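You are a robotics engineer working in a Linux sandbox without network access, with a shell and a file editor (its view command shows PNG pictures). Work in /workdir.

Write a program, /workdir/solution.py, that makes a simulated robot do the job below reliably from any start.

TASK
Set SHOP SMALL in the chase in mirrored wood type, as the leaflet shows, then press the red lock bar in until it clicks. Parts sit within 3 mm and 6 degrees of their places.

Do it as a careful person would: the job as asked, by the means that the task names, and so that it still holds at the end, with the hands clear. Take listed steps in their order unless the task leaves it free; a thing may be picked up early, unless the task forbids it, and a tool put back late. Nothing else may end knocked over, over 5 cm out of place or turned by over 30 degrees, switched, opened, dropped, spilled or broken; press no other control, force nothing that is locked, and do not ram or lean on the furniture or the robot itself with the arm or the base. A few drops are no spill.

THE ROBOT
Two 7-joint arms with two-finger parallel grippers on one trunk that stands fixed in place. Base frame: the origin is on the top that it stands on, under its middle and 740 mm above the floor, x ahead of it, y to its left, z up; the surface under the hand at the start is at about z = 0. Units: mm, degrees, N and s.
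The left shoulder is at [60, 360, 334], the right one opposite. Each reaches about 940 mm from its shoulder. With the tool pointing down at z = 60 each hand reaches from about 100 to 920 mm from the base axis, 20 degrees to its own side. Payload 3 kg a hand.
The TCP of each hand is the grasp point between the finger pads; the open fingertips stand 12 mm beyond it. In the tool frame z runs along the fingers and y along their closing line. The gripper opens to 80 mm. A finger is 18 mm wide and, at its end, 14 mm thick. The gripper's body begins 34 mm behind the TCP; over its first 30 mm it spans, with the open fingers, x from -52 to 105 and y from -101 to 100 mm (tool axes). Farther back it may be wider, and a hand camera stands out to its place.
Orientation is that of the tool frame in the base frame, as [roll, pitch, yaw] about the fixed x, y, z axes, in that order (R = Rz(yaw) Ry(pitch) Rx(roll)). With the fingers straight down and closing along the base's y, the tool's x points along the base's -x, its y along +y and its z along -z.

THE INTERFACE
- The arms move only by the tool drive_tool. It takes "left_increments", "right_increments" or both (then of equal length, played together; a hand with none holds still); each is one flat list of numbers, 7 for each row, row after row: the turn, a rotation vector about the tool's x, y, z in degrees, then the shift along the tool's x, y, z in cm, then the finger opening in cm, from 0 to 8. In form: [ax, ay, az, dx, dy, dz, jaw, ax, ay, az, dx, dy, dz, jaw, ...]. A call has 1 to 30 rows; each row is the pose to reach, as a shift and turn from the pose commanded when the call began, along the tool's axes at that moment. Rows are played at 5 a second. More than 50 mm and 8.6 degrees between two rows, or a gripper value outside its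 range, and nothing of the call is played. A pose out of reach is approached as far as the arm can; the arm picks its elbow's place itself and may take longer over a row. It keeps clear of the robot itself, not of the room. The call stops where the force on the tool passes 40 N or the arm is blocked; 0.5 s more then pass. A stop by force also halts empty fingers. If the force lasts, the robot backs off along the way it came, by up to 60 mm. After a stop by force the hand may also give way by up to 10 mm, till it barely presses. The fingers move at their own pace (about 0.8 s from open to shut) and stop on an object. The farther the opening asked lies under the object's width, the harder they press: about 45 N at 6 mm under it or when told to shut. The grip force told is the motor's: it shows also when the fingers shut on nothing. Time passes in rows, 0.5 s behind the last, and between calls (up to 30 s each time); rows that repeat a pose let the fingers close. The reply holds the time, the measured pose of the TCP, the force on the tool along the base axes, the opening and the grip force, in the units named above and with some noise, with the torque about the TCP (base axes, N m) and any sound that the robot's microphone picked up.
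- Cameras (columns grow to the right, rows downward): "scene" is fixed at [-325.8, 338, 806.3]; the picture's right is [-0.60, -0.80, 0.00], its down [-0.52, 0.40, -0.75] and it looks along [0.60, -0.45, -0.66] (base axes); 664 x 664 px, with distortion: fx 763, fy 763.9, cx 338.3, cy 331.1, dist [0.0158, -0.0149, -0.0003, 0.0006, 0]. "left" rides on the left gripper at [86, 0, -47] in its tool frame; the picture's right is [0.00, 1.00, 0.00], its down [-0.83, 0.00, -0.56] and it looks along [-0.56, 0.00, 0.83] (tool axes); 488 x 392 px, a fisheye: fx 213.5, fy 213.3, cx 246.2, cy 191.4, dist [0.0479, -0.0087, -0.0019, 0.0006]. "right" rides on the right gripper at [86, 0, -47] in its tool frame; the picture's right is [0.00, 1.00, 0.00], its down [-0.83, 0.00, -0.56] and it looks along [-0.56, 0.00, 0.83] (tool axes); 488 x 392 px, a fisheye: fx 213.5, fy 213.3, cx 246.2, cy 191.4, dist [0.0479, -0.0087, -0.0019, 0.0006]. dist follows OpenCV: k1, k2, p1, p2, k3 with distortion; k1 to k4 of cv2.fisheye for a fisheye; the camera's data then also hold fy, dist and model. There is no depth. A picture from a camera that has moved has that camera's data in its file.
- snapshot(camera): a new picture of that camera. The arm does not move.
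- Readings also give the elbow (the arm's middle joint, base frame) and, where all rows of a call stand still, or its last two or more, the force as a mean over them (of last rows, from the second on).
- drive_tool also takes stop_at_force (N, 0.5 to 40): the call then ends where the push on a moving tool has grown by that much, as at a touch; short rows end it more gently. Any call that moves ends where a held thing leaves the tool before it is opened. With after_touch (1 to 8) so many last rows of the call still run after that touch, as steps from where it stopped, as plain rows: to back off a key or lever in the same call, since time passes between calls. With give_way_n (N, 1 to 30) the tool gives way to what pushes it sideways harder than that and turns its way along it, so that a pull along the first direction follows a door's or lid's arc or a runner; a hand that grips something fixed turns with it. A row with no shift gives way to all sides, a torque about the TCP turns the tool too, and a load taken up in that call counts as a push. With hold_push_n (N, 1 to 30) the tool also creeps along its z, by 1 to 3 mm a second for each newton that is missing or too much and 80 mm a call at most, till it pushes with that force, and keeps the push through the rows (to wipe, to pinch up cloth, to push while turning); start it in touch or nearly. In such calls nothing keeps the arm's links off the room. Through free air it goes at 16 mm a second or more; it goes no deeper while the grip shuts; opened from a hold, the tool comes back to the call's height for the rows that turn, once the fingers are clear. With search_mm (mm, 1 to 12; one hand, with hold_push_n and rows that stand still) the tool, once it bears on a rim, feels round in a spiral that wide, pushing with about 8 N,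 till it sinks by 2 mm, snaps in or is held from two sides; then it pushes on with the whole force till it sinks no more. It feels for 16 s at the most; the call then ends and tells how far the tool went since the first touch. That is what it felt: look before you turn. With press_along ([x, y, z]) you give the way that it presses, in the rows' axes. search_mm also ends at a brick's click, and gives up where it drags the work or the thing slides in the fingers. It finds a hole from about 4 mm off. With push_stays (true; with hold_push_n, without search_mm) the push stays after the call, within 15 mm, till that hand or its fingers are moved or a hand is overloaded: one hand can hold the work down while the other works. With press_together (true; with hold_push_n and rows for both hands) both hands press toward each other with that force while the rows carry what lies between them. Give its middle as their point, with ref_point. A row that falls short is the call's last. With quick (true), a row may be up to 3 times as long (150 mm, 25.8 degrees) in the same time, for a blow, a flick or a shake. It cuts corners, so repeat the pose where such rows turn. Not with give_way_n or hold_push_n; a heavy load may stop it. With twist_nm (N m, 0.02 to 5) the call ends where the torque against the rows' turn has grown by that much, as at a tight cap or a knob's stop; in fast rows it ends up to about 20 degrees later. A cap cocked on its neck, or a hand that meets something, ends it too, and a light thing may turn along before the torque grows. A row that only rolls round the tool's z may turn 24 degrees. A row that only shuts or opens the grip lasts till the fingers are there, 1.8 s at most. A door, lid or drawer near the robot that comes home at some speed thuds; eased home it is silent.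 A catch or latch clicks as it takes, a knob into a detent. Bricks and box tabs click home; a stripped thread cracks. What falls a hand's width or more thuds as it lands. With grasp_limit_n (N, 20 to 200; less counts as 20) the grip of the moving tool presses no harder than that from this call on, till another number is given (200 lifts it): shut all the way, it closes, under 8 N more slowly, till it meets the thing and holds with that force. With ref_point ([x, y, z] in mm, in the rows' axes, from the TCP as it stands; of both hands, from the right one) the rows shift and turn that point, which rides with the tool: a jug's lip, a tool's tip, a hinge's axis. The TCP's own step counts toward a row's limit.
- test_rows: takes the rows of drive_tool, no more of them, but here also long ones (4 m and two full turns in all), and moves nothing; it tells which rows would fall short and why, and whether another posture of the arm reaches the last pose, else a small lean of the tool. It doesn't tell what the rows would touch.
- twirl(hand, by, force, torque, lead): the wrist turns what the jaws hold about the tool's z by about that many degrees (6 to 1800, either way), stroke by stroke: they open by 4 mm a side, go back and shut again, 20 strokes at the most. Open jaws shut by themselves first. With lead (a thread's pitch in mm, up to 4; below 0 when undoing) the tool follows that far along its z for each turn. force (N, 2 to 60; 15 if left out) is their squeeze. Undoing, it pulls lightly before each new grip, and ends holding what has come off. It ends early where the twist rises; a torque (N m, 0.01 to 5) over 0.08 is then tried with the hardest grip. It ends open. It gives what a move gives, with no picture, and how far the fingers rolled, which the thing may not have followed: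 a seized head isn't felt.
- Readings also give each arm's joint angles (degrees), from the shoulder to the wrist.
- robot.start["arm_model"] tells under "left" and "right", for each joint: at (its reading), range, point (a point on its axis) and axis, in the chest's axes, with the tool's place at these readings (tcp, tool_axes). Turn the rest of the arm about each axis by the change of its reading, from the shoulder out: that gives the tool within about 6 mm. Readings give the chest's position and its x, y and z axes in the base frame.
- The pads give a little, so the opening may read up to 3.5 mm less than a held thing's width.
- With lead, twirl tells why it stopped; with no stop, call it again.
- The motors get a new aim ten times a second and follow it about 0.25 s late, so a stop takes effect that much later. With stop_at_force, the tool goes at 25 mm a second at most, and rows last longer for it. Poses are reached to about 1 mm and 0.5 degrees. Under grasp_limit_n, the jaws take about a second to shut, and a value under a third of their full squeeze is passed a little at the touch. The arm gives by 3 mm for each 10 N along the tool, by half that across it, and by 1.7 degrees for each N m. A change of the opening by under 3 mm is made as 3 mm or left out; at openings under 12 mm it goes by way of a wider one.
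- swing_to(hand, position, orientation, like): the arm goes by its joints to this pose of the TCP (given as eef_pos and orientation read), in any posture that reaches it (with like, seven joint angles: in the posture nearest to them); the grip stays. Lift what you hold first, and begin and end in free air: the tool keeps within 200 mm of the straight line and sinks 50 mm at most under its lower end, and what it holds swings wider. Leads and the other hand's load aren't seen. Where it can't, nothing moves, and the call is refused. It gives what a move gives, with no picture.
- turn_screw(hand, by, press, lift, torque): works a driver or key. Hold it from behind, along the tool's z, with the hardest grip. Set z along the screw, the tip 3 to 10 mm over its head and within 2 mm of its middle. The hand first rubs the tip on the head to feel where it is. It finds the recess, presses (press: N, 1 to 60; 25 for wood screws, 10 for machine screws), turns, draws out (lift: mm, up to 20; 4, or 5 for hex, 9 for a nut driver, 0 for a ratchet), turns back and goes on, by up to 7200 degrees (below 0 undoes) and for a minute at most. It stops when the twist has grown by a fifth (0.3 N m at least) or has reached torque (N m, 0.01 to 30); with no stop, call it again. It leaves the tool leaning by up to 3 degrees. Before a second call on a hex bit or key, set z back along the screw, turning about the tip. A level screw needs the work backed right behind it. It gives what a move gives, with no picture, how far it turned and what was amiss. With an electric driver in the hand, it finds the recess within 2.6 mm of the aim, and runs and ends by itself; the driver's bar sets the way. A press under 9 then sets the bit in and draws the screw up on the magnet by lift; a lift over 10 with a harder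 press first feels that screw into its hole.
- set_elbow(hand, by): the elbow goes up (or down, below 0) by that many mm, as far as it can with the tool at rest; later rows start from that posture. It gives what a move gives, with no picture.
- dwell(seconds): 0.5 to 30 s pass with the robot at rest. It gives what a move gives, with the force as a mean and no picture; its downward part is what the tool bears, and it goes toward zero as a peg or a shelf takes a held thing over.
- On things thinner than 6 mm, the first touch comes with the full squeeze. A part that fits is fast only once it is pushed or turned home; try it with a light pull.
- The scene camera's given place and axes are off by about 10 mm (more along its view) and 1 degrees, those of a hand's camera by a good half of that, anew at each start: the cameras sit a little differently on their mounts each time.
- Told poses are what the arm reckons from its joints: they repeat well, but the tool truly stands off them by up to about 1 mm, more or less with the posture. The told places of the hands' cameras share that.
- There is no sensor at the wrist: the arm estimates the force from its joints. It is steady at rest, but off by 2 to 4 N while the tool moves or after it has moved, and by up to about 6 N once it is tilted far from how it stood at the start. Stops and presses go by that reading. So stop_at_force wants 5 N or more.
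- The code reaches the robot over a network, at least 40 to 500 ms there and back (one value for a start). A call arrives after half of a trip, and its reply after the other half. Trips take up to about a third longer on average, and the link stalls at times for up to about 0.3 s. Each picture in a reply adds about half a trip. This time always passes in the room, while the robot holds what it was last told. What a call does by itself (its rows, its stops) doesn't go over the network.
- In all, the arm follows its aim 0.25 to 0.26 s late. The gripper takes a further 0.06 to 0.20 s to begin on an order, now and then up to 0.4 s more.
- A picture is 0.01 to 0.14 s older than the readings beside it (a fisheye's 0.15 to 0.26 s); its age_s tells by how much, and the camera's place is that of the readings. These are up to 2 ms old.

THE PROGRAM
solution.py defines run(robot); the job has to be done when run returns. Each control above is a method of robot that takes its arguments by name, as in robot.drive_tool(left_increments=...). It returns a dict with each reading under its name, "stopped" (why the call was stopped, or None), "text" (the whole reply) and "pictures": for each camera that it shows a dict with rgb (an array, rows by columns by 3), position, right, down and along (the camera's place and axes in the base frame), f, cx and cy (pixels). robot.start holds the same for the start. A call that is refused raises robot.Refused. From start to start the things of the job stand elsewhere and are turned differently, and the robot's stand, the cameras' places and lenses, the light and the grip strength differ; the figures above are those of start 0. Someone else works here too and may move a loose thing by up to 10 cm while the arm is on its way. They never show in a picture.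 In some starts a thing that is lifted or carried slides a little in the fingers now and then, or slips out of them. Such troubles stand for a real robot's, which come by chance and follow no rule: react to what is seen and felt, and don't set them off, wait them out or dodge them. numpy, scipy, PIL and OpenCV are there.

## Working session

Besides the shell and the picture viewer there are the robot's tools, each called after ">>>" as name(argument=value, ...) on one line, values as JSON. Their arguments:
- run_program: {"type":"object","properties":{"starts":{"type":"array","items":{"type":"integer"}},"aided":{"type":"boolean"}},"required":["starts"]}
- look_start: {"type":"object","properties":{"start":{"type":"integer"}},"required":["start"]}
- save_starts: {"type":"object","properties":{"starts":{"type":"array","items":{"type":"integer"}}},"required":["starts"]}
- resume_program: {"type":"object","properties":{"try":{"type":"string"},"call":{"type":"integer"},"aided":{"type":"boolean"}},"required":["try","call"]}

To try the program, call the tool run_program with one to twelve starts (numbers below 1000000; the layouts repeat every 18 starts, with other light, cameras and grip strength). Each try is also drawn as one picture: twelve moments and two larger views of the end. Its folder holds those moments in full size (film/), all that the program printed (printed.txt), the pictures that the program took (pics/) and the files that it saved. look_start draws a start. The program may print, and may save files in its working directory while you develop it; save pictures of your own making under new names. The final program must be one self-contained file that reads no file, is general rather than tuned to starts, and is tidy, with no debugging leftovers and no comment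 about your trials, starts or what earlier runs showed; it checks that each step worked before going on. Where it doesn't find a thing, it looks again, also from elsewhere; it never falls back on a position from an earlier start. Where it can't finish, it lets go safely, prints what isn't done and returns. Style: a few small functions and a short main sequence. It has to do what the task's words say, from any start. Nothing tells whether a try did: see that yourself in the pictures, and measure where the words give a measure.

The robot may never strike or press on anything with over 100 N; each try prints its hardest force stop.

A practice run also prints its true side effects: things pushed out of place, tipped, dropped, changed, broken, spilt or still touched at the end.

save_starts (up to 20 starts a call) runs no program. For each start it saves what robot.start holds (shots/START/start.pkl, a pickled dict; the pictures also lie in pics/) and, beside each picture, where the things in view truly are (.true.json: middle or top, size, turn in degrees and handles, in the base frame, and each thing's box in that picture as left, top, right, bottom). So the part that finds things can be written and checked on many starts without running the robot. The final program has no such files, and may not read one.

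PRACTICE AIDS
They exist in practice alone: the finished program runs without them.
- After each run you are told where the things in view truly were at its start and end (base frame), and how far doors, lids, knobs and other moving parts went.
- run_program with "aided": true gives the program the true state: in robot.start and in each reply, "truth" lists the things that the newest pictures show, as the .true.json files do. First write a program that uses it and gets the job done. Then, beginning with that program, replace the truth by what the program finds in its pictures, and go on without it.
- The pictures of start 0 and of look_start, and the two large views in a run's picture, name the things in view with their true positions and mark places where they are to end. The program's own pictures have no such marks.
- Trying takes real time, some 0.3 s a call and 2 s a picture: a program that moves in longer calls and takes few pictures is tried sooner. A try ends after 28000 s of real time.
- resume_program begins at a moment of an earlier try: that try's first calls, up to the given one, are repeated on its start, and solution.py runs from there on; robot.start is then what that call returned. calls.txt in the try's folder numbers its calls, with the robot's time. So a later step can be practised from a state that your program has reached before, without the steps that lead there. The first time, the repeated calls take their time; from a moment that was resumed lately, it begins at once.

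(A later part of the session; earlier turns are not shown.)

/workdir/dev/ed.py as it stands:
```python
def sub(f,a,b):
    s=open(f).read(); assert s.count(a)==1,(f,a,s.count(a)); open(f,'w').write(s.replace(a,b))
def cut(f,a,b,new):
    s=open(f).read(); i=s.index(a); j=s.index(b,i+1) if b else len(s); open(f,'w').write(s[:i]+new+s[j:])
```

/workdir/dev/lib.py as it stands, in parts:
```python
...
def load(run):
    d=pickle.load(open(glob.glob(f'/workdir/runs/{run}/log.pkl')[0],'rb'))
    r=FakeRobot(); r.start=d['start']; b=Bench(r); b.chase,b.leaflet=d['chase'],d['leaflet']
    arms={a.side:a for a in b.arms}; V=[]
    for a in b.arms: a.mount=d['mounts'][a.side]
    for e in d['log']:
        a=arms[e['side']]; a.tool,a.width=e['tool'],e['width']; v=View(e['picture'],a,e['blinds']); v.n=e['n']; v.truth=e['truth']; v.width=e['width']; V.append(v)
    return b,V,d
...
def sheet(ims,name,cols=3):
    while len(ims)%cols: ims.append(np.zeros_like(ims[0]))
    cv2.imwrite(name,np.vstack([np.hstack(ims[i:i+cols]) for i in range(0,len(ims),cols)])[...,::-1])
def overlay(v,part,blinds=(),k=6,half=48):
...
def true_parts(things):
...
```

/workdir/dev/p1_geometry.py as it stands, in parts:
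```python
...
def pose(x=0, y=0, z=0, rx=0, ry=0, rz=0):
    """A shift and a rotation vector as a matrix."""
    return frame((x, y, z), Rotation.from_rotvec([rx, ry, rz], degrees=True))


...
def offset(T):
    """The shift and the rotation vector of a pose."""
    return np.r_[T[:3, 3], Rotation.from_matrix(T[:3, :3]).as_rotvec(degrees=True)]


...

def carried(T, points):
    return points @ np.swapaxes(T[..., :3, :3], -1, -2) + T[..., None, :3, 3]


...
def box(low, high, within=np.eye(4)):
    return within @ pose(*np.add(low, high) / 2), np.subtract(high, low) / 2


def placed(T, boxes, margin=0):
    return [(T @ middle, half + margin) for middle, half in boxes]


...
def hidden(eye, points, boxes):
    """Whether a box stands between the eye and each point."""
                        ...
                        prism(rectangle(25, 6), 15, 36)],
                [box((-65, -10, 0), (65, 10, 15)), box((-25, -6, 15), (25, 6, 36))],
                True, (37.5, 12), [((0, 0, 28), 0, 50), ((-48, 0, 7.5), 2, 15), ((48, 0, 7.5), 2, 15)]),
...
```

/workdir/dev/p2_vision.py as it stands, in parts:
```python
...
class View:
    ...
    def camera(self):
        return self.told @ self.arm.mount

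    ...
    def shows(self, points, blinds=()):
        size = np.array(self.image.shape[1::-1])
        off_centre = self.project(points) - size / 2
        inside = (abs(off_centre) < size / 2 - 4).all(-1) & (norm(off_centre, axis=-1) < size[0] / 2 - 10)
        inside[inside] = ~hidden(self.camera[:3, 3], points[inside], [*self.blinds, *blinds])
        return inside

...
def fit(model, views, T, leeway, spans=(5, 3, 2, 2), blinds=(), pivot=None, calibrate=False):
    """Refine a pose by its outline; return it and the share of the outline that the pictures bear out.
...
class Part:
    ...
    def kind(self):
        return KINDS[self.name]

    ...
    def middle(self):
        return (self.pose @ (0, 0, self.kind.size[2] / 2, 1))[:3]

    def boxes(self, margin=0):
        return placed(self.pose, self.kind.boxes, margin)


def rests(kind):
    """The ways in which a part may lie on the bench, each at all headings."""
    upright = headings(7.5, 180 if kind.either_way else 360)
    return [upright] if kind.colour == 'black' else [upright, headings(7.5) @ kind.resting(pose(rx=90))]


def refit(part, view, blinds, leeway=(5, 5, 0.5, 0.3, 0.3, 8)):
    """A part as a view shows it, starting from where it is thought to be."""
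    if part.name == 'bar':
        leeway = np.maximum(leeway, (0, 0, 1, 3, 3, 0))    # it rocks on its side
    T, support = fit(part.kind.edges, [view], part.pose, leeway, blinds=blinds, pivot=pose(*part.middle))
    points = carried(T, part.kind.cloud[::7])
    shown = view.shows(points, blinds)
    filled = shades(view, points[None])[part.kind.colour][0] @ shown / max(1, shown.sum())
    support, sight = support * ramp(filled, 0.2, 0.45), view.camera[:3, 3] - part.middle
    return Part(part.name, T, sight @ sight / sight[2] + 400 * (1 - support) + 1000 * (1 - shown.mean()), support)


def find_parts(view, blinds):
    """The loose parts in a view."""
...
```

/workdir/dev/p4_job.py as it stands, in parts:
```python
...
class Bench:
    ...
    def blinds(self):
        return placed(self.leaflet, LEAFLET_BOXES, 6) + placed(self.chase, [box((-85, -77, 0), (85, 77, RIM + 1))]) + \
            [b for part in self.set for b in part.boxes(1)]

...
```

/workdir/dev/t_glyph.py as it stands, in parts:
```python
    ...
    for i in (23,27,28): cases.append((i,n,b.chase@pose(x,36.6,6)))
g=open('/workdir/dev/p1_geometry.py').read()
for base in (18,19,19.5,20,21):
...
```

```bash
cd /workdir/dev; cat p3_arm.py p4_job.py
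```

```text
# ------------------------------------------------------------------ the arms

DOWN = pose(ry=180)
LIFT = 40    # how far a hand hovers above where it grips or lets go
PARK = np.array([-45.0, -35, 0, 125, 0, 90, -45])    # joint angles with the hand up and out to the side
PALM = [box((-24, -101, -100), (24, 101, -34)), box((-52, -45, -85), (-24, 45, -42)),
        box((24, -18, -85), (105, 18, -55)), box((66, -18, -55), (92, 18, -34))]
PALM_POINTS = outline(placed(np.eye(4), PALM, 3), 35)
MAST = [box((-48, -48, 0), (48, 48, 100)), box((-112, -30, 95), (78, 30, 128)),
        box((-25, -25, 0), (25, 25, 900), pose(z=110, ry=-18))]


def fingers(opening):
    """Tips and shanks, in the tool frame."""
    inner = opening / 2
    finger = [box((-9, inner, -9), (9, inner + 14.5, 12)), box((-11, inner, -36), (11, inner + 26, -9))]
    return finger + placed(pose(rz=180), finger)


def hand_points(opening):
    return np.vstack([PALM_POINTS, outline(fingers(opening)[::2], 9.5), outline(fingers(opening)[1::2], 30)])


def raised(T, by=LIFT):
    return pose(z=by) @ T


class Arm:
    def __init__(self, robot, side):
        self.robot, self.side, self.out = robot, side, 1 if side == 'left' else -1
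        model, chest = robot.start['arm_model'][side], robot.start['chest position']
        self.zero, self.axes, self.pivots = np.array(model['at']), unit(np.array(model['axis'])), np.add(model['point'], chest)
        self.low, self.high = (np.array(model['range']) + (4, -4)).T
        self.zero_tool = frame(np.add(model['tcp'], chest), Rotation.from_matrix(np.transpose(model['tool_axes'])))
        self.shoulder = self.pivots[0]
        self.base = placed(pose(*self.shoulder[:2]), [box((-155, -95, 0), (72, 95, 20)), box((-135, -70, 0), (62, 70, 140)),
                                                      box((-58, -58, 0), (58, 58, 390))])
        self.mount = np.eye(4)    # how the camera truly sits, against its told place
        self.jaw, self.parked = 80, False
        self.note(robot.start)

    def note(self, reply):
        self.tool = frame(reply[f'{self.side}_eef_pos'],
                          Rotation.from_euler('xyz', reply[f'{self.side}_orientation'], degrees=True))
        self.joints = np.array(reply[f'{self.side}_joint angles'])
        self.width = reply[f'{self.side}_grip_width']
        return reply

    def drive(self, poses=(), jaw=None, step=25, rest=0, **options):
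        """Go in straight lines through poses, at most step mm a row, and rest there for some rows."""
        self.jaw = self.jaw if jaw is None else jaw
        path = [self.tool]
        for target in poses:
            start, way = path[-1], offset(inv(path[-1]) @ target)
            count = int(max(norm(way[:3]) / step, norm(way[3:]) / min(step, 8))) + 1
            path += [start @ pose(*way * (i + 1) / count) for i in range(count)]
        path = path[1:] + path[-1:] * rest
        for first in range(0, len(path), 30):
            rows = [offset(inv(self.tool) @ T) for T in path[first:first + 30]]
            flat = [float(v) for row in rows for v in (*row[3:], *row[:3] / 10, self.jaw / 10)]
            reply = self.note(self.robot.drive_tool(**{f'{self.side}_increments': flat}, **options))
            if reply['stopped']:
                return reply
        if apart(self.tool, path[-1])[0] > 8:
            raise Setback(f"the {self.side} hand fell short")
        return reply

    def swing(self, joints, stride):
        """Go to a posture on a straight line of the joints, in legs so short that the arm keeps to it."""
        self.parked = False
        count = int(abs((joints - self.joints) * (1, 1, 1, 1, 1, 1, 0.4)).max() / stride) + 1
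        for stop in np.linspace(self.joints, joints, count + 1)[1:]:
            target = self.chain(stop[None])[0][0]
            turn = Rotation.from_matrix(target[:3, :3]).as_euler('xyz', degrees=True)
            try:
                reply = self.note(self.robot.swing_to(hand=self.side, position=target[:3, 3].tolist(),
                                                      orientation=turn.tolist(), like=stop.tolist()))
            except self.robot.Refused as refusal:
                if stride < 10:
                    raise Setback(f'the {self.side} arm was refused a move: {refusal}') from None
                return self.swing(joints, stride / 2)
            if reply['stopped'] or not near(self.tool, target, 5):
                raise Setback(f"the {self.side} arm didn't arrive: {reply['stopped']}")

    def chain(self, joints):
        """For postures: the tool's poses, and the points and axes of the joints."""
        T, pivots, axes = np.eye(4)[None].repeat(len(joints), 0), [], []
        for angles, pivot, axis in zip((joints - self.zero).T, self.pivots, self.axes):
            pivots.append(T[:, :3, :3] @ pivot + T[:, :3, 3])
            axes.append(T[:, :3, :3] @ axis)
            link = np.eye(4)[None].repeat(len(joints), 0)
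            link[:, :3, :3] = Rotation.from_rotvec(np.outer(angles, axis), degrees=True).as_matrix()
            link[:, :3, 3] = pivot - link[:, :3, :3] @ pivot
            T = T @ link
        return T @ self.zero_tool, np.stack(pivots, 1), np.stack(axes, 1)

    def solve(self, targets, joints, rounds=25):
        """Postures for tool poses, each from a first guess, and whether they reach."""
        step = np.zeros_like(joints)
        for _ in range(rounds):
            tools, pivots, axes = self.chain(joints)
            turn = Rotation.from_matrix(targets[:, :3, :3] @ tools[:, :3, :3].swapaxes(1, 2)).as_rotvec()
            error = np.hstack([targets[:, :3, 3] - tools[:, :3, 3], 200 * turn])
            stuck = ((joints <= self.low) & (step <= 0)) | ((joints >= self.high) & (step >= 0))
            ease = np.where(stuck, 0.02, (1, 1, 0.4, 1, 1, 1, 1))
            J = np.concatenate([np.cross(axes, tools[:, None, :3, 3] - pivots), 200 * axes], 2) * ease[..., None]
            step = np.degrees(J @ np.linalg.solve(J.swapaxes(1, 2) @ J + 30 * np.eye(6), error[..., None]))[..., 0] * ease
            joints = np.clip(joints + step / np.maximum(1, abs(step).max(1, keepdims=True) / 25), self.low, self.high)
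        return joints, norm(error, axis=1) < 0.5

    def links(self, joints):
        """For postures: the tool's poses, and balls that cover the arm from the upper arm on, with their radii."""
        tools, pivots, axes = self.chain(joints)
        elbow, wrist, flange, back = pivots[:, 3], pivots[:, 4], pivots[:, 6], -tools[:, :3, 2]
        balls = [0.4 * pivots[:, 0] + 0.6 * elbow, elbow, (2 * elbow + wrist) / 3, (elbow + 2 * wrist) / 3,
                 wrist + 55 * axes[:, 5], wrist - 55 * axes[:, 5], flange + 107 * back, flange + 30 * back]
        return tools, np.stack(balls, 1), np.array([80, 100, 70, 75, 62, 62, 58, 58])

    def boxes(self, joints):
        """The room that this arm takes up in a posture."""
        tools, balls, radii = self.links(joints[None])
        shoulder = box((-58, -130, -75), (58, 130, 60), pose(*self.shoulder, rz=-self.out * joints[0]))
        return [*self.base, shoulder, *placed(tools[0], PALM + fingers(80)),
                *[box(ball - 0.9 * r, ball + 0.9 * r) for ball, r in zip(balls[0], radii)]]

    def clearance(self, joints, points, tall, low=()):
        """For postures: the least gap to tall and low obstacles. The points ride with the tool."""
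        tools, balls, radii = self.links(joints)
        return np.min([distance(carried(tools, points), [*tall, *low, *placed(np.eye(4), self.base, 8)]).min(1),
                       (distance(balls, [*tall, *low[:1]]) - radii).min(1),
                       (distance(balls[:, 4:], self.base) - radii[4:]).min(1)], axis=0)

    def postures(self, targets, tall, lift=LIFT):
        """For tool poses: the easiest posture a lift above each, from which it is reached, and its cost (inf if none)."""
        shapes = np.array([(*shape, roll) for roll in (-135, 45) for shape in
                           [(0, 20, 0, 130, 0, 30), (-30, 15, 10, 163, -115, 0), (30, 15, -10, 163, 115, 0)]], float)
        targets = np.repeat(targets, len(shapes), axis=0)
        guesses = np.resize(shapes, (len(targets), 7))
        reach = targets[:, :2, 3] - self.shoulder[:2]
        guesses[:, 0] -= self.out * np.degrees(np.arctan2(reach[:, 1], reach[:, 0]))
        lower, reached = self.solve(targets, guesses)
        upper, hovers = self.solve(raised(targets, lift), lower, 8)
        good = reached & hovers & (abs(upper - lower).max(1) < 30) & (abs(lower[:, 2]) < 80) & (lower[:, 3] > 35)
        cost = np.where(good, 0, np.inf)
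        for joints in (lower[good], upper[good]) if good.any() else ():
            gap = self.clearance(joints, PALM_POINTS, tall)
            slack = np.minimum(joints - self.low, self.high - joints)
            cost[good] += (np.where(gap > 0, np.exp(-abs(gap) / 8), np.inf) + np.exp(-slack / 5).sum(1)
                           + (joints[:, 2] / 70) ** 2 + (joints[:, 4] / 120) ** 2 + np.exp((35 - joints[:, 3]) / 12))
        best = cost.reshape(-1, len(shapes)).argmin(1) + np.arange(0, len(cost), len(shapes))
        return upper[best], cost[best]

    def route(self, goal, points, tall, low):
        """The postures to swing through on a clear way to a goal posture."""
        allowed = min(0, *self.clearance(np.array([self.joints, goal]), points, tall, low) - 1)
        stops, legs = [self.joints, goal], {}

        def clear(leg):
            if leg not in legs:
                a, b = stops[leg[0]], stops[leg[1]]
                joints = np.linspace(a, b, int(abs(b - a).max() / 4) + 3)
                tcp = self.chain(joints)[0][:, :3, 3]
                legs[leg] = (norm(tcp - np.linspace(tcp[0], tcp[-1], len(tcp)), axis=1).max() < 170
                             and tcp[:, 2].min() > min(tcp[0, 2], tcp[-1, 2]) - 40
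                             and self.clearance(joints, points, tall, low).min() >= allowed)
            return legs[leg]

        if clear((0, 1)):
            return [goal]
        asides = [(0, 0, 25), (0, 0, 60), (0, 0, 140), (0, 0, 280), *[(x, y, 40) for x, y in rectangle(80, 80)], (-170, 0, 60)]
        guesses = np.repeat(np.linspace(self.joints, goal, 5), len(asides), axis=0)
        targets = self.chain(guesses)[0]
        targets[:, :3, 3] += np.tile(asides, (5, 1))
        ways, reached = self.solve(targets, guesses, 15)
        stops += list(ways[reached & (self.clearance(ways, points, tall, low) > 0)])
        heights = self.chain(np.array(stops))[0][:, 2, 3]
        paths = [(0, *via, 1) for count in (1, 2) for via in itertools.permutations(range(2, len(stops)), count)]
        paths.sort(key=lambda p: sum(norm(stops[a] - stops[b]) + 15 + 0.3 * heights[b] for a, b in zip(p, p[1:])))
        for path in paths:
            if all(clear(leg) for leg in ((0, path[1]), (path[-2], 1), *zip(path, path[1:]))):
                return [stops[i] for i in path[1:]]
        raise Setback(f'the {self.side} arm finds no clear way')


# ------------------------------------------------------------------ what is where

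def slab(height):
    return box((-2000, -2000, -500), (2000, 2000, height))


def hand_at(x, y, z, heading):
    """A tool pose with the fingers down and the camera looking along a heading."""
    return pose(x, y, z, rz=heading) @ DOWN


# Hand poses from which the left camera looks over the bench; the right one's are their mirror images.
OVERVIEW = [(420, 250, 310, 0), (400, 220, 310, 180)]
SEARCH = [(450, 480, 200, 0), (380, 480, 200, 180), (330, 60, 200, 0), (300, 60, 220, 180), (400, 250, 200, 90),
          (400, 250, 200, -90), (-20, 90, 320, 180), (640, 330, 320, -90), (640, 330, 320, 90)]


class Bench:
    """The robot at its bench, and what it knows of the things there."""

    def __init__(self, robot):
        self.robot = robot
        self.arms = [Arm(robot, 'left'), Arm(robot, 'right')]
        self.chase = self.leaflet = None
        self.loose, self.set = [], []
        self.failed = []    # arms and tool poses with which a grip went wrong

    def other(self, arm):
        return self.arms[1 - self.arms.index(arm)]

    def tall(self, arm, parked=True):
        """What an arm has to keep clear of, with the other arm parked or as it stands."""
        other = self.other(arm)
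        leaflet = [slab(275)] if self.leaflet is None else placed(self.leaflet, LEAFLET_BOXES, 8)
        return leaflet + placed(np.eye(4), MAST + other.boxes(PARK if parked else other.joints), 10)

    def low(self, but=None):
        """The bench, the chase and the parts, which the fingers have to keep clear of."""
        parts = [b for part in self.loose + self.set if part is not but for b in part.boxes(1.5)]
        return [slab(1.5)] + placed(self.chase, CHASE_WALLS + CHASE_PLATE, 1) + parts

    def travel(self, arm, joints, load=None):
        """Swing an arm to a posture above all parts, with the other arm out of its way."""
        other = self.other(arm)
        if not other.parked and joints is not PARK:
            self.travel(other, PARK)
        points = hand_points(arm.width) if load is None else np.vstack([hand_points(arm.width), load])
        low = [slab(32)] + [b for part in self.loose + self.set if part.middle[2] > 17 for b in part.boxes(3)]
        for stop in arm.route(joints, points, self.tall(arm, parked=False), low):
            arm.swing(stop, 50 if load is None else 25)
        arm.parked = joints is PARK

    def hover(self, arm, tool):
        joints, cost = arm.postures(tool[None], self.tall(arm), 0)
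        if np.isinf(cost[0]):
            raise Setback(f"the {arm.side} hand can't get there")
        self.travel(arm, joints[0])

    def snap(self, arm, jaw=None):
        arm.drive(jaw=jaw, rest=2 if jaw in (None, arm.jaw) else 5)
        other = self.other(arm)
        picture = self.robot.snapshot(camera=arm.side)['pictures'][arm.side]
        return View(picture, arm, MAST + arm.base + other.boxes(other.joints))

    def views(self, arm, tools):
        """Pictures from those of some tool poses that the arm can get to."""
        for tool in tools:
            try:
                self.hover(arm, tool)
            except Setback:
                continue
            yield self.snap(arm, 80)

    def sweep(self, spots):
        for arm in self.arms:
            yield from self.views(arm, [hand_at(x, arm.out * y, z, arm.out * turn) for x, y, z, turn in spots])

    def blinds(self):
        return placed(self.leaflet, LEAFLET_BOXES, 6) + placed(self.chase, [box((-85, -77, 0), (85, 77, RIM + 1))]) + \
            [b for part in self.set for b in part.boxes(1)]

    def notice(self, view):
        """Bring the list of loose parts up to date with a view."""
        found, kept = find_parts(view, self.blinds()), []
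        for old in self.loose:
            again = refit(old, view, placed(self.leaflet, LEAFLET_BOXES, 6))
            twins = [part for part in found if distance(part.middle[None], old.boxes(6)) < 0]
            found = [part for part in found if part not in twins]
            best = min(twins + [again] * bool(again.support > 0.5), key=lambda part: part.doubt, default=None)
            if best and best.doubt < max(old.doubt, 350):
                kept.append(best)
            elif best or again.doubt - 400 * (1 - again.support) > 400:
                kept.append(old)
        self.loose = kept + found

    def survey(self):
        """Find the chase, the leaflet and the parts, and measure against the chase how the cameras sit."""
        for arm in self.arms:
            arm.drive([raised(arm.tool, max(0, 320 - arm.tool[2, 3]))], 80)
        views, further = list(self.sweep(OVERVIEW)), self.sweep([(x, y, 320, turn) for x, y, _, turn in SEARCH])
        self.chase, self.leaflet = find_chase(views), find_leaflet(views)
        while self.chase is None or self.leaflet is None:
            views.append(next(further, None))
            if views[-1] is None:
                raise Setback("the chase or the leaflet can't be found")
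            self.chase, self.leaflet = find_chase(views), find_leaflet(views)
        for arm in self.arms[::-1]:
            close = list(self.views(arm, [self.chase @ pose(rz=turn) @ hand_at(-15, 0, 120, 0) for turn in (0, 90, 180)]))
            own = close + [view for view in views if view.arm is arm]
            self.chase, support = fit(CHASE_EDGES, own, self.chase, (10, 10, 0.1, 0.05, 0.05, 4),
                                      (14, 10, 7, 5, 3, 2, 2), calibrate=True)
            if len(close) < 2 or support < 0.6:
                raise Setback(f"the {arm.side} camera can't be checked against the chase")
            views += close
        self.leaflet = fit_leaflet(views, self.leaflet)[0]
        for view in views:
            self.notice(view)

    def find(self, name):
        """A loose part of this name; the one nearest to the chase goes first."""
        further = self.sweep(OVERVIEW + SEARCH)
        while not any(part.name == name for part in self.loose):
            view = next(further, None)
            if view is None:
                raise Setback(f"the {name} can't be found")
            self.notice(view)
        return min((part for part in self.loose if part.name == name),
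                   key=lambda part: norm(part.middle - self.chase[:3, 3]))


# ------------------------------------------------------------------ choosing a grip

SPARE = 12    # how much wider than a part the fingers come down


@dataclass
class Move:
    """A way to carry a part: the arm, its pose in the part's frame, and its postures above both ends."""
    arm: Arm
    grip: np.ndarray
    width: float
    start: np.ndarray
    cost: float
    goal: np.ndarray = None
    end: np.ndarray = None


def setting_grips(kind):
    height, width = kind.grip
    return [(pose(z=height, rz=turn) @ DOWN, width, 0) for turn in (0, 180)]


def laying_grips(kind):
    """Grips from all sides and at several depths, each with its width and its cost."""
    onto = [pose(rz=90), np.eye(4), pose(rx=90)]
    return [(pose(*point) @ onto[axis] @ pose(ry=lean) @ pose(z=back, rz=turn) @ DOWN, width, back / 10)
            for point, axis, width in kind.holds for lean in np.arange(0, 360, 7.5) for turn in (0, 180)
            for back in (0, 5, 10)]


def approaches(bench, arm, part, tools, widths):
    """For tool poses at a part: the postures above them and their costs (inf where the hand has no room)."""
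    joints, costs = np.zeros((len(tools), 7)), np.full(len(tools), np.inf)
    tall = bench.tall(arm)
    obstacles = tall + bench.low(but=part)
    lean = np.degrees(np.arccos(np.clip(-tools[:, 2, 2], -1, 1)))
    for width in set(widths):
        mine = (lean < 56) & (abs(tools[:, 2, 1]) < 0.2) & (np.array(widths) == width)
        gap = distance(carried(tools[mine], hand_points(width + SPARE)), obstacles).min(1, initial=np.inf)
        costs[mine] = np.where(gap > 0, np.exp(-abs(gap) / 2) + (lean[mine] / 35) ** 2, np.inf)
    free = np.isfinite(costs)
    if free.any():
        joints[free], strain = arm.postures(tools[free], tall)
        costs[free] += strain
    return joints, costs


def pickups(bench, part, grips):
    """The ways to take a part up with these grips, the easiest first."""
    moves = []
    for arm in bench.arms:
        joints, costs = approaches(bench, arm, part, part.pose @ np.array([g[0] for g in grips]), [g[1] for g in grips])
        for (grip, width, extra), start, cost in zip(grips, joints, costs):
            failures = sum(arm is a and near(T, part.pose @ grip) for a, T in bench.failed)
            if np.isfinite(cost):
                there = near(arm.tool, raised(part.pose @ grip))
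                moves.append(Move(arm, grip, width, start, cost + extra + 0.4 * arm.parked + 4 * failures - 2 * there))
    return sorted(moves, key=lambda move: move.cost)


def plan_setting(bench, part, goal):
    """The easiest move that takes a part straight to its goal in the chase; None if there is none."""
    moves = []
    goals = [goal, goal @ pose(rz=180)] if part.kind.either_way else [goal]
    for move in pickups(bench, part, setting_grips(part.kind)):
        ends, costs = move.arm.postures(np.array(goals) @ move.grip, bench.tall(move.arm), LIFT - BED)
        moves += [replace(move, goal=T, end=end, cost=move.cost + cost + abs(end - move.start).max() / 400)
                  for T, end, cost in zip(goals, ends, costs) if np.isfinite(cost)]
    return min(moves, key=lambda move: move.cost, default=None)


def free_spots(bench, part):
    """A few places near the chase with room for a part and the fingers, the roomiest first."""
    spots = carried(bench.chase, np.array([(x, y, 3.0) for x in range(-300, 301, 30) for y in range(-210, 31, 30)]))
    room = np.minimum(distance(spots, bench.low()[1:]) - part.kind.size.max() / 2,
                      distance(spots, placed(bench.leaflet, LEAFLET_BOXES) + MAST + [b for arm in bench.arms for b in arm.base]) - 110)
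    chosen = []
    for i in np.argsort(-room):
        if room[i] > 12 and len(chosen) < 5 and all(norm(spots[i] - spot) > 100 for spot in chosen):
            chosen.append(spots[i])
    return [pose(x, y) for x, y, _ in chosen]


def plan_laying(bench, part, goal):
    """A move that lays a part out on the bench, upright if possible, so that it is nearer to being set."""
    starts = pickups(bench, part, laying_grips(part.kind))
    spots = np.array([spot @ turn for spot in free_spots(bench, part) for turn in headings(45)]).reshape(-1, 4, 4)
    upright = part.pose[2, 2] > 0.7
    as_it_lies = part.kind.resting(pose(*[0] * 3, *offset(part.pose)[3:]))
    for rest in [np.eye(4)] if upright else [np.eye(4), as_it_lies]:
        moves = []
        for move in [m for m in starts if (rest @ m.grip)[2, 2] < -0.55][:12]:
            ends, costs = approaches(bench, move.arm, part, spots @ rest @ move.grip, [move.width] * len(spots))
            moves += [replace(move, goal=T, end=end, cost=move.cost + cost + abs(end - move.start).max() / 200)
                      for T, end, cost in zip(spots @ rest, ends, costs) if np.isfinite(cost)]
        for move in sorted(moves, key=lambda m: m.cost)[:10]:
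            if move.goal[2, 2] < 0.7 or plan_setting(bench, Part(part.name, move.goal), goal):
                return move
    return None
```

```bash
cd /workdir/dev; cat p5_main.py dbg.py x_job.py mk.sh ed.py lib.py
```

```text
# ------------------------------------------------------------------ handling

def line_up(bench, name, goal):
    """Hover over a part until a fresh picture bears out the plan for it; return the part and the move."""
    for looks in range(8):
        part = bench.find(name)
        move = plan_setting(bench, part, goal) or plan_laying(bench, part, goal)
        if move is None:
            raise Setback(f'there is no way to grip the {name}')
        if looks and near(move.arm.tool, raised(part.pose @ move.grip)):
            return part, move
        bench.travel(move.arm, move.start)
        bench.notice(bench.snap(move.arm, 80))
    raise Setback(f"the {name} can't be made out")


def check_hold(move):
    if not move.width - 4 < move.arm.width < move.width + 2:
        raise Setback("the part isn't in the fingers")


def take(bench, part, move):
    arm, tool = move.arm, part.pose @ move.grip
    arm.drive([raised(tool, 30)], move.width + SPARE, rest=2)
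    if arm.drive([tool], step=2.5, stop_at_force=8)['stopped']:
        raise Setback(f'the fingers met something beside the {part.name}')
    arm.drive(jaw=0, rest=5)
    check_hold(move)
    bench.loose.remove(part)
    arm.drive([raised(tool)], step=12)
    check_hold(move)


def carry(bench, part, move):
    """Bring a held part over its goal; return a view from there and how the part sits in the hand."""
    arm, held = move.arm, inv(move.grip)
    bench.travel(arm, move.end, carried(held, part.kind.skin))
    view = bench.snap(arm)
    check_hold(move)
    T, support = fit(part.kind.edges, [view], arm.tool @ held, (2, 0.7, 0.7, 0.3, 1, 1), (8, 5, 3, 2, 2), pivot=arm.tool)
    print('held', part.name, offset(inv(arm.tool) @ T @ inv(held)), support)
    return view, inv(arm.tool) @ T


def release(arm, width):
    arm.drive(jaw=width, rest=4)
    arm.drive([raised(arm.tool)], step=12)


def lay(bench, part, move, held):
    """Put a held part down on the bench."""
    move.arm.drive([raised(move.goal, -0.5) @ inv(held)], step=2.5, stop_at_force=8)
    release(move.arm, move.width + SPARE)
    bench.loose.append(Part(part.name, move.goal, 400))


def way_in(name, slot):
    """The shifts and turns, from its slot, that a part passes through on its way in; it ends a little too far."""
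    if name == 'strip':
        return [pose(z=14, rz=20), pose(z=1, rz=20), pose(z=1), pose()]
    if name == 'bar':
        return [pose(z=26), pose()]
    short, on = (-2, 0.7) if slot[1, 3] > 0 else (0, 0)
    aside = -2.5 if slot[0, 3] - KINDS[name].size[0] / 2 > 5 - HALF_WIDTH else 0.4
    return [pose(-2.5, short, 27), pose(-2.5, short, 12), pose(aside, short, 12), pose(aside, short, 1),
            pose(0.8, on, 1), pose(0.8, on, 0)]


def locate_chase(bench, view, blinds=()):
    """The chase's pose as the arm that took the view has to reckon with it."""
    blinds = [*blinds, *[b for part in bench.set for b in part.boxes(1.5)]]
    T, support = fit(CHASE_EDGES, [view], bench.chase, (2, 2, 1, 0.3, 0.3, 0.5), blinds=blinds)
    print('chase', offset(inv(bench.chase) @ T), support)
    if support < 0.5:
        raise Setback("the chase can't be made out")
    return T


def seat(bench, part, move, view, held, slot):
    """Lower a held part into its slot and let go of it."""
    arm = move.arm
    chase = locate_chase(bench, view, placed(arm.tool @ held, part.kind.boxes, 2))
    flip = inv(bench.chase @ slot) @ move.goal
    for shift in way_in(part.name, slot):
        tool = chase @ slot @ shift @ flip @ inv(held)
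        sinking = arm.tool[2, 3] - tool[2, 3] > 4
        reply = arm.drive([tool], step=2.5, **({'stop_at_force': 9} if sinking else {}))
        print('  at', offset(inv(chase @ slot) @ arm.tool @ held @ inv(flip)), reply[arm.side + '_contact_force'])
        if reply['stopped'] and (part.name != 'bar' or arm.tool[2, 3] - tool[2, 3] > RIM - BED - 1):
            raise Setback(f'the {part.name} met something on its way in')
        check_hold(move)
    release(arm, move.width + 4)
    return Part(part.name, chase @ slot @ flip)


def deviation(bench, view, part, slot):
    """How far a part in the chase is from a slot: its shift and turn, and how much of it is seen there."""
    chase = locate_chase(bench, view)
    others = [b for other in bench.set if other is not part for b in other.boxes()] + placed(chase, CHASE_WALLS)
    seen = refit(part, view, others, (2, 2, 0.5, 0.3, 0.3, 3))
    error = offset(inv(chase @ slot) @ seen.pose)
    print('set', part.name, error, seen.support)
    return error, seen.support


def set_part(bench, name, slot):
    for _ in range(4):
        part, move = line_up(bench, name, bench.chase @ slot)
        print('take', show(part), move.arm.side, move.cost, offset(move.grip), 'to', move.goal[:3, 3], move.start, move.end)
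        take(bench, part, move)
        view, held = carry(bench, part, move)
        if move.goal[2, 3] != (bench.chase @ slot)[2, 3]:
            lay(bench, part, move, held)
            continue
        bench.set.append(seat(bench, part, move, view, held, slot))
        deviation(bench, bench.snap(move.arm, 80), bench.set[-1], slot)
        return


def hand_over_chase(bench, spot, opening):
    """Hover with the handier arm over a tool pose in the chase; return the arm, that pose and the chase."""
    options = [(arm, T, *arm.postures((bench.chase @ T)[None], bench.tall(arm), 45))
               for arm in bench.arms for T in (spot, spot @ pose(rz=180))]
    arm, T, joints, cost = min(options, key=lambda o: o[3][0] + o[0].parked + abs(o[2] - o[0].joints).max() / 200)
    if np.isinf(cost[0]):
        raise Setback("no hand can get to the chase")
    bench.travel(arm, joints[0])
    return arm, T, locate_chase(bench, bench.snap(arm, opening))


def push_up(bench, parts, places, opening, tip):
    """Push parts away from the lock bar's side, by the waiting gap, with the fingertips at a height."""
    edge = min(carried(inv(bench.chase) @ part.pose, part.kind.skin)[:, 1].min() for part in parts)
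    arm, tool, chase = hand_over_chase(bench, hand_at(0, edge - 9, tip + 12, 90), opening)
    for x in places:
        above, behind, home = (chase @ pose(x, y, z) @ tool for y, z in ((-4, 25), (-4, 0), (GAP + 0.7, 0)))
        arm.drive([above])
        if arm.drive([behind], step=2.5, stop_at_force=8)['stopped']:
            raise Setback('the fingers met something in the chase')
        reply = arm.drive([home], step=2, rest=1)
        print('  pushed', offset(inv(home) @ arm.tool), reply[arm.side + '_contact_force'])
        arm.drive([pose(*chase[:3, 1] * -3) @ home, raised(pose(*chase[:3, 1] * -3) @ home, 25)], step=8)
    arm.drive([raised(chase @ tool, 45)])
    view = bench.snap(arm, 80)
    for part in parts:
        part.pose = pose(*chase[:3, 1] * GAP) @ part.pose
    for part in parts:
        deviation(bench, view, part, inv(bench.chase) @ part.pose)


def press_bar(bench):
    arm, tool, chase = hand_over_chase(bench, hand_at(0, BAR_Y, BED + 36 + 12, 90), 0)
    arm.drive([raised(chase @ tool, 15)])
    for z in np.arange(10, -10, -1.0):
        reply = arm.drive([raised(chase @ tool, z)], rest=2)
        print('press', z, (arm.tool - chase @ tool)[2, 3], reply[arm.side + '_contact_force'])
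        if reply[arm.side + '_contact_force'][2] > 30:
            break
    print(reply['text'])
    arm.drive([raised(chase @ tool, 60)])
    view = bench.snap(arm, 80)
    for part in bench.set:
        deviation(bench, view, part, inv(bench.chase) @ part.pose)


# ------------------------------------------------------------------ the job

FAR_Y, STRIP_Y, NEAR_Y, BAR_Y = 36.6, 10.6, -15.4, -47.0
GAP = 18.2    # how far short of its place a part is let go where a finger has to fit in behind it


def row(names, y):
    """Names and slots, from the chase's right wall leftward."""
    ends = HALF_WIDTH - np.cumsum([0] + [KINDS[name].size[0] for name in names])
    return [(name, pose((right + left) / 2, y, BED)) for name, right, left in zip(names, ends, ends[1:])]


def job(bench):
    bench.survey()
    print(len(bench.loose), '; '.join(show(p) for p in bench.loose))
    for name, slot in row([*'SHOP', 'block'], FAR_Y):
        set_part(bench, name, slot)
    set_part(bench, 'strip', pose(0, STRIP_Y - 30, BED))
    global GAP
    GAP = 30
    push_up(bench, bench.set[-1:], [0], 80, BED + 3)
    GAP = 18.2
    for name, slot in row('SMALL', NEAR_Y - GAP):
        set_part(bench, name, slot)
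    push_up(bench, bench.set[-5:], [39, -45, -9], 12, RIM + 1.5)
    set_part(bench, 'bar', pose(0, BAR_Y, BED))
    press_bar(bench)

# ---- debugging wrapper
import pickle, time, traceback
np.set_printoptions(suppress=True, precision=1, linewidth=170)
LOG = []
class Spy:
    def __init__(self, robot):
        self._r = robot; self.start = robot.start; self.Refused = robot.Refused; self.n = 0; self.last = robot.start
    def __getattr__(self, k):
        f = getattr(self._r, k)
        def g(**kw):
            self.n += 1
            try: r = f(**kw)
            except self.Refused as x:
                print('   #%d REFUSED' % self.n, k, x); raise
            if k == 'snapshot':
                self.truth = r.get('truth'); return r
            self.last = r
            extra = {a: b for a, b in r.items() if a not in ('text', 'truth', 'pictures', 't', 'stopped') and not a.startswith(('left_', 'right_', 'chest')) and 'allow' not in a}
            if r.get('stopped') or extra: print('   #%d t=%.0f' % (self.n, r['t']), k, r.get('stopped'), extra)
            return r
        return g
_View = View.__init__
def _vinit(self, picture, arm, blinds):
    _View(self, picture, arm, blinds)
    LOG.append(dict(picture=picture, side=arm.side, tool=arm.tool, width=arm.width, blinds=blinds, mount=arm.mount, n=arm.robot.n, truth=arm.robot.truth))
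    self.index = len(LOG) - 1
View.__init__ = _vinit
def yaw(T): return np.degrees(np.arctan2(T[1, 0], T[0, 0]))
def show(p): return '%s(%.1f,%.1f,%.1f y%.1f r%.0f s%.2f)' % (p.name, *p.middle, yaw(p.pose), p.doubt, p.support)

def run(robot):
    robot = Spy(robot)
    bench = Bench(robot)
    _sw = Arm.swing
    def sw(self, j, st):
        _sw(self, j, st)
        if abs(self.joints - j).max() > 10: print('#%d swing' % robot.n, self.side, j, self.joints - j, self.tool[:3, 3])
    Arm.swing = sw
    try:
        job(bench)
    except Exception:
        traceback.print_exc()
    print('cpu', time.process_time(), 'robot t', robot.last['t'], 'chase', bench.chase[:3, 3], yaw(bench.chase))
    pickle.dump(dict(log=LOG, chase=bench.chase, leaflet=bench.leaflet, mounts={a.side: a.mount for a in bench.arms}, start={k: v for k, v in robot.start.items() if k != 'pictures'}), open('log.pkl', 'wb'))
#!/bin/bash
cd /workdir/dev; cat "$@" > ../solution.py; python -m py_compile ../solution.py && echo built
def sub(f,a,b):
    s=open(f).read(); assert s.count(a)==1,(f,a,s.count(a)); open(f,'w').write(s.replace(a,b))
def cut(f,a,b,new):
    s=open(f).read(); i=s.index(a); j=s.index(b,i+1) if b else len(s); open(f,'w').write(s[:i]+new+s[j:])
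import pickle,time,sys,json,glob
exec(''.join(open(f'/workdir/dev/{f}.py').read() for f in ('p1_geometry','p2_vision','p3_arm','p4_job')))
np.set_printoptions(suppress=True,precision=1,linewidth=170)
def yaw(T): return np.degrees(np.arctan2(T[1, 0], T[0, 0]))
def show(p): return '%s(%.1f,%.1f,%.1f y%.1f r%.0f s%.2f)' % (p.name, *p.middle, yaw(p.pose), p.doubt, p.support)
class FakeRobot:
    Refused=KeyError
def load(run):
    d=pickle.load(open(glob.glob(f'/workdir/runs/{run}/log.pkl')[0],'rb'))
    r=FakeRobot(); r.start=d['start']; b=Bench(r); b.chase,b.leaflet=d['chase'],d['leaflet']
    arms={a.side:a for a in b.arms}; V=[]
    for a in b.arms: a.mount=d['mounts'][a.side]
    for e in d['log']:
        a=arms[e['side']]; a.tool,a.width=e['tool'],e['width']; v=View(e['picture'],a,e['blinds']); v.n=e['n']; v.truth=e['truth']; v.width=e['width']; V.append(v)
    return b,V,d
def draw(view,im,P,col,k,r=10):
    for p in view.project(P):
        if abs(p).max()<2000: cv2.circle(im,(int((p[0]+.5)*k*16-8),int((p[1]+.5)*k*16-8)),r,col,-1,cv2.LINE_AA,4)
def big(view,k): return cv2.resize(view.lens['rgb'],None,fx=k,fy=k,interpolation=cv2.INTER_CUBIC)
def sheet(ims,name,cols=3):
    while len(ims)%cols: ims.append(np.zeros_like(ims[0]))
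    cv2.imwrite(name,np.vstack([np.hstack(ims[i:i+cols]) for i in range(0,len(ims),cols)])[...,::-1])
def overlay(v,part,blinds=(),k=6,half=48):
    c=v.project(part.middle[None])[0].astype(int); x0,y0=np.clip(c-half,0,(488-2*half,392-2*half))
    im=cv2.resize(v.lens['rgb'][y0:y0+2*half,x0:x0+2*half],None,fx=k,fy=k,interpolation=cv2.INTER_CUBIC)
    pts,pix,out=find_edges(v,part.kind.edges,part.pose,2,blinds)
    pr=v.project(carried(part.pose,pts))
    for p,q,o in zip(pr,pix,out):
        ok=np.isfinite(q).all() and abs((p-q)@o)<.8
        P=tuple(((p-(x0,y0)+.5)*k).astype(int).tolist()); cv2.circle(im,P,2,(0,255,0) if ok else (255,0,0),-1)
        if np.isfinite(q).all() and not ok: cv2.line(im,P,tuple(((q-(x0,y0)+.5)*k).astype(int).tolist()),(255,255,0),1)
    cv2.putText(im,'%s %.2f'%(part.name,part.support),(5,20),0,.6,(255,255,255),2)
    return im
NAMES={'spacing block':'block','spacing strip':'strip','lock bar':'bar'}
def true_parts(things):
    out=[]
    for t in things or []:
        n=t['name']; n=n[-1].upper() if n.startswith('type letter') else NAMES.get(n)
        if n is None: continue
        T=pose(*t['centre'],rz=t['yaw'])
        if n=='bar' and t['tilt']>45: out.append(Part(n,pose(*t['centre'][:2],0,rz=t['yaw'])@KINDS[n].resting(pose(rx=90))))
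        else: out.append(Part(n,pose(*t['centre'][:2],t['foot_top_z'][0],rz=t['yaw'])))
    return out
```

```bash
cd /workdir/dev; cat t_bar.py t_mock.py; python - <<'E'
import json,glob
for n in range(18):
    seen={}
    for f in glob.glob(f'/workdir/shots/{n}/pics/*.true.json'):
        d=json.load(open(f))
        for t in (d if isinstance(d,list) else d['things']):
            seen[t['name']]=t
    b=seen.get('lock bar'); c=[v for k,v in seen.items() if 'chase' in k]
    print(n, {k:b[k] for k in ('centre','yaw','tilt','foot_top_z','size') if k in b} if b else None, [(x['centre'],x['yaw']) for x in c])
E
ls /workdir/runs
```

```text
exec(open('/workdir/dev/lib.py').read())
b,V,d=load('017_start0'); ims=[]
for i in (48,49,50,52,54,58):
    v=V[i]; p=[p for p in true_parts(v.truth) if p.name=='bar'][0]; print([t for t in v.truth if t['name']=='lock bar'])
    T,s=fit(p.kind.edges,[v],p.pose,(3,3,.1,.1,.1,3),pivot=pose(*p.middle)); q=Part('bar',T,0,s)
    T2,s2=fit(p.kind.edges,[v],p.pose,(3,3,3,3,3,3),pivot=pose(*p.middle)); print(offset(inv(p.pose)@T),s,offset(inv(p.pose)@T2),s2)
    ims.append(overlay(v,q,k=2.4,half=125))
sheet(ims,'/tmp/a.png',3)
import pickle,sys,time
exec(''.join(open(f'/workdir/dev/{f}.py').read() for f in ('p1_geometry','p2_vision','p3_arm','p4_job')))
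np.set_printoptions(suppress=True,precision=1,linewidth=160)
class R: 
    Refused=KeyError
for s in range(18):
    r=R(); r.start=pickle.load(open(f'/workdir/shots/{s}/start.pkl','rb'))
    b=Bench(r)
    def sw(self,j): self.joints=j; self.tool=self.chain(j[None])[0][0]; self.parked=False; out.append(f'{self.side[0]}{self.tool[:3,3]}')
    Arm.swing=sw
    out=[]; t=time.time()
    print(s,[a.tool[:3,3] for a in b.arms])
    for a in b.arms:
        j,ok=a.solve(raised(a.tool,max(0,320-a.tool[2,3]))[None],a.joints[None]); a.swing(j[0])
    for a in b.arms:
        for x,y,z,turn in OVERVIEW:
            try: b.hover(a,hand_at(x,a.out*y,z,a.out*turn))
            except Setback as e: out.append(str(e))
    print('  ',' '.join(out[2:]),'%.1f'%(time.time()-t))
0 {'centre': [577.0, -453.0, 10.0], 'yaw': 119.0, 'tilt': 90, 'foot_top_z': [0.0, 20.0], 'size': [130.0, 20.0, 36.0]} []
1 {'centre': [181.0, -154.0, 10.0], 'yaw': 46.0, 'tilt': 90, 'foot_top_z': [0.0, 20.0], 'size': [130.0, 20.0, 36.0]} []
2 None []
3 {'centre': [167.0, -191.0, 10.0], 'yaw': -50.0, 'tilt': 90, 'foot_top_z': [0.0, 20.0], 'size': [130.0, 20.0, 36.0]} []
4 {'centre': [439.0, -285.0, 10.0], 'yaw': 105.0, 'tilt': 90, 'foot_top_z': [0.0, 20.0], 'size': [130.0, 20.0, 36.0]} []
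5 {'centre': [332.0, -166.0, 10.0], 'yaw': 102.0, 'tilt': 90, 'foot_top_z': [0.0, 20.0], 'size': [130.0, 20.0, 36.0]} []
6 {'centre': [83.0, -219.0, 10.0], 'yaw': -69.0, 'tilt': 90, 'foot_top_z': [0.0, 20.0], 'size': [130.0, 20.0, 36.0]} []
7 {'centre': [207.0, -94.0, 10.0], 'yaw': 95.0, 'tilt': 90, 'foot_top_z': [0.0, 20.0], 'size': [130.0, 20.0, 36.0]} []
8 {'centre': [270.0, -266.0, 10.0], 'yaw': -121.0, 'tilt': 95, 'foot_top_z': [-2.0, 21.0], 'size': [130.0, 20.0, 36.0]} []
9 {'centre': [191.0, -183.0, 10.0], 'yaw': -116.0, 'tilt': 90, 'foot_top_z': [0.0, 20.0], 'size': [130.0, 20.0, 36.0]} []
10 {'centre': [278.0, 24.0, 11.0], 'yaw': 90.0, 'tilt': 84, 'foot_top_z': [-1.0, 23.0], 'size': [130.0, 20.0, 36.0]} []
11 {'centre': [305.0, -471.0, 10.0], 'yaw': -126.0, 'tilt': 90, 'foot_top_z': [0.0, 20.0], 'size': [130.0, 20.0, 36.0]} []
12 {'centre': [218.0, -208.0, 10.0], 'yaw': 60.0, 'tilt': 90, 'foot_top_z': [0.0, 20.0], 'size': [130.0, 20.0, 36.0]} []
13 {'centre': [229.0, -348.0, 10.0], 'yaw': 5.0, 'tilt': 90, 'foot_top_z': [0.0, 20.0], 'size': [130.0, 20.0, 36.0]} []
14 {'centre': [234.0, -305.0, 10.0], 'yaw': 10.0, 'tilt': 90, 'foot_top_z': [0.0, 20.0], 'size': [130.0, 20.0, 36.0]} []
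15 {'centre': [151.0, -482.0, 10.0], 'yaw': 8.0, 'tilt': 90, 'foot_top_z': [0.0, 20.0], 'size': [130.0, 20.0, 36.0]} []
16 {'centre': [219.0, -205.0, 10.0], 'yaw': 4.0, 'tilt': 90, 'foot_top_z': [0.0, 20.0], 'size': [130.0, 20.0, 36.0]} []
17 None []
002_start1
003_start0
004_start0
005_start9
006_start9
007_start0
007_start11
007_start2
008_start0
008_start11
009_start0
010_start0
011_start0
012_start0
013_start0
014_start0
015_start0
016_start0
017_start0
```

```bash
cd /workdir/dev; python - <<'E'
from ed import *
sub('p1_geometry.py',"""[box((-65, -10, 0), (65, 10, 15)), box((-25, -6, 15), (25, 6, 36))],""","""[box((-63, -8, 0), (63, 8, 7)), box((-65, -10, 7), (65, 10, 15)), box((-25, -6, 15), (25, 6, 36))],""")
sub('p2_vision.py','''        return placed(self.pose, self.kind.boxes, margin)

''','''        return placed(self.pose, self.kind.boxes, margin)

    def edges(self, view):
        """Its edges, but for those of the bar that a view shows against the bar itself."""
        edges, eye = self.kind.edges, view.camera[:3, 3]
        beside = carried(self.pose, edges[:, :3] + 1.5 * (edges[:, 3:6] + edges[:, 6:9]))
        return edges[~hidden(eye, 2 * beside - eye, self.boxes() if self.name == 'bar' else [])]

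''')
cut('p2_vision.py','def refit(','    points = carried(T, part.kind.cloud','''def refit(part, view, blinds, leeway=(5, 5, 0.1, 0.3, 0.3, 8)):
    """A part as a view shows it, starting from where it is thought to be."""
    pivot = pose(*part.middle, rz=heading(part.pose))
    if part.name == 'bar':
        leeway = np.maximum(leeway, (0, 0, 0, 4, 1, 0))    # it rocks on its side
    T, support = fit(part.edges(view), [view], part.pose, leeway, blinds=blinds, pivot=pivot)
    T = pose(z=carried(part.pose, part.kind.skin)[:, 2].min() - carried(T, part.kind.skin)[:, 2].min()) @ T
''')
sub('p1_geometry.py','def carried(','''def heading(T):
    return np.degrees(np.arctan2(T[1, 0], T[0, 0]))


def carried(''')
E
cat > t_bar.py <<'E'
exec(open('/workdir/dev/lib.py').read())
b,V,d=load('017_start0'); ims=[]
for i in range(len(V)):
    v=V[i]; t=[p for p in true_parts(v.truth) if p.name=='bar']
    if not t: continue
    p=t[0]
    if not v.shows(p.middle[None])[0] or v.width<70: continue
    f=[q for q in find_parts(v,b.blinds()) if q.name=='bar']
    q=refit(p,v,[])
    for _ in range(3): q=refit(q,v,[])
    print(i,v.n,[t['tilt'] for t in v.truth if t['name']=='lock bar'],'%.0f'%norm(v.camera[:3,3]-p.middle),offset(inv(p.pose)@q.pose),'%.2f'%q.support,[(offset(inv(p.pose)@x.pose),'%.2f'%x.support) for x in f])
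E
python t_bar.py
```

```text
0 7 [90] 826 [-1.1  5.9  0.7 15.1 -0.5  1.7] 0.92 []
2 17 [90] 471 [  0.5  -0.2   0.4 -10.9   0.4   1.2] 0.76 [(array([-1.8, -0.8,  1.1, -8.9,  0.2,  0.4]), '0.82')]
3 21 [90] 434 [-1.7  1.4  0.1  2.7  0.2 -0.7] 0.94 []
4 25 [90] 459 [ 2.7  2.1 -1.3  3.9  0.3  1. ] 0.99 []
7 38 [90] 459 [ 0.9  3.9 -0.5  8.6  0.9  1.5] 0.71 []
47 352 [90] 472 [ 0.3  0.  -0.2 -0.1 -0.1  0. ] 1.00 []
48 356 [90] 123 [-0.6  1.3 -1.   4.4  0.1  0.2] 0.63 [(array([-0.5,  1.1, -1. ,  4.4,  0. ,  0. ]), '0.64')]
49 359 [90] 146 [-1.4  4.5 -2.1  3.5 -0.4 -3.2] 0.87 [(array([ 1.6, -0.1, -0.2, -4.9, -0. , -0.5]), '0.68')]
50 362 [90] 166 [-0.7 -0.2 -0.8 -1.7 -0.1  0. ] 0.67 [(array([-0. ,  0.1, -1.1, -1.3, -0.1, -0.3]), '0.80')]
52 379 [90] 168 [-2.   0.8 -0.5 -1.3  0.2 -0.8] 0.65 [(array([-0.1,  0.9, -1.2,  0.2,  0.3, -0.7]), '0.86')]
54 393 [90] 168 [-2.1  1.6 -0.8  1.3  0.4 -1.1] 0.65 [(array([-0.4,  0.6, -1.1, -0.1,  0.3, -0.5]), '0.86')]
56 406 [90] 168 [-1.2  0.2 -0.1 -2.5  0.3 -0.4] 0.71 [(array([-0.1,  0.2, -0.5, -1.2,  0.4, -0.3]), '0.85')]
59 443 [100] 298 [ 2.7  6.7 -4.3 13.2 -5.4 -2.6] 0.74 [(array([ 1.5,  3.7, -2.7, 12.3, -1.1, -0.4]), '0.88')]
```

```bash
cd /workdir/dev; sed -i 's/find_edges(v,part.kind.edges,part.pose,2,blinds)/find_edges(v,part.edges(v),part.pose,2,blinds)/' lib.py; cat > t_bar2.py <<'E'
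exec(open('/workdir/dev/lib.py').read())
b,V,d=load('017_start0'); ims=[]
for i in (48,52):
    v=V[i]; p=[p for p in true_parts(v.truth) if p.name=='bar'][0]
    T,s=fit(p.edges(v),[v],p.pose,(3,3,.1,.1,.1,3),pivot=pose(*p.middle)); q=Part('bar',T,0,s)
    print(offset(inv(p.pose)@T),s)
    im=overlay(v,q,k=3.6,half=125); ims.append(im[250:700])
sheet(ims,'/tmp/a.png',1)
E
python t_bar2.py
```

```text
[-0.4 -0.  -0.7  0.   0.1 -0. ] 0.5060240963855421
[-0.1 -0.1 -1.1 -0.   0.2 -0. ] 0.8117647058823529
```

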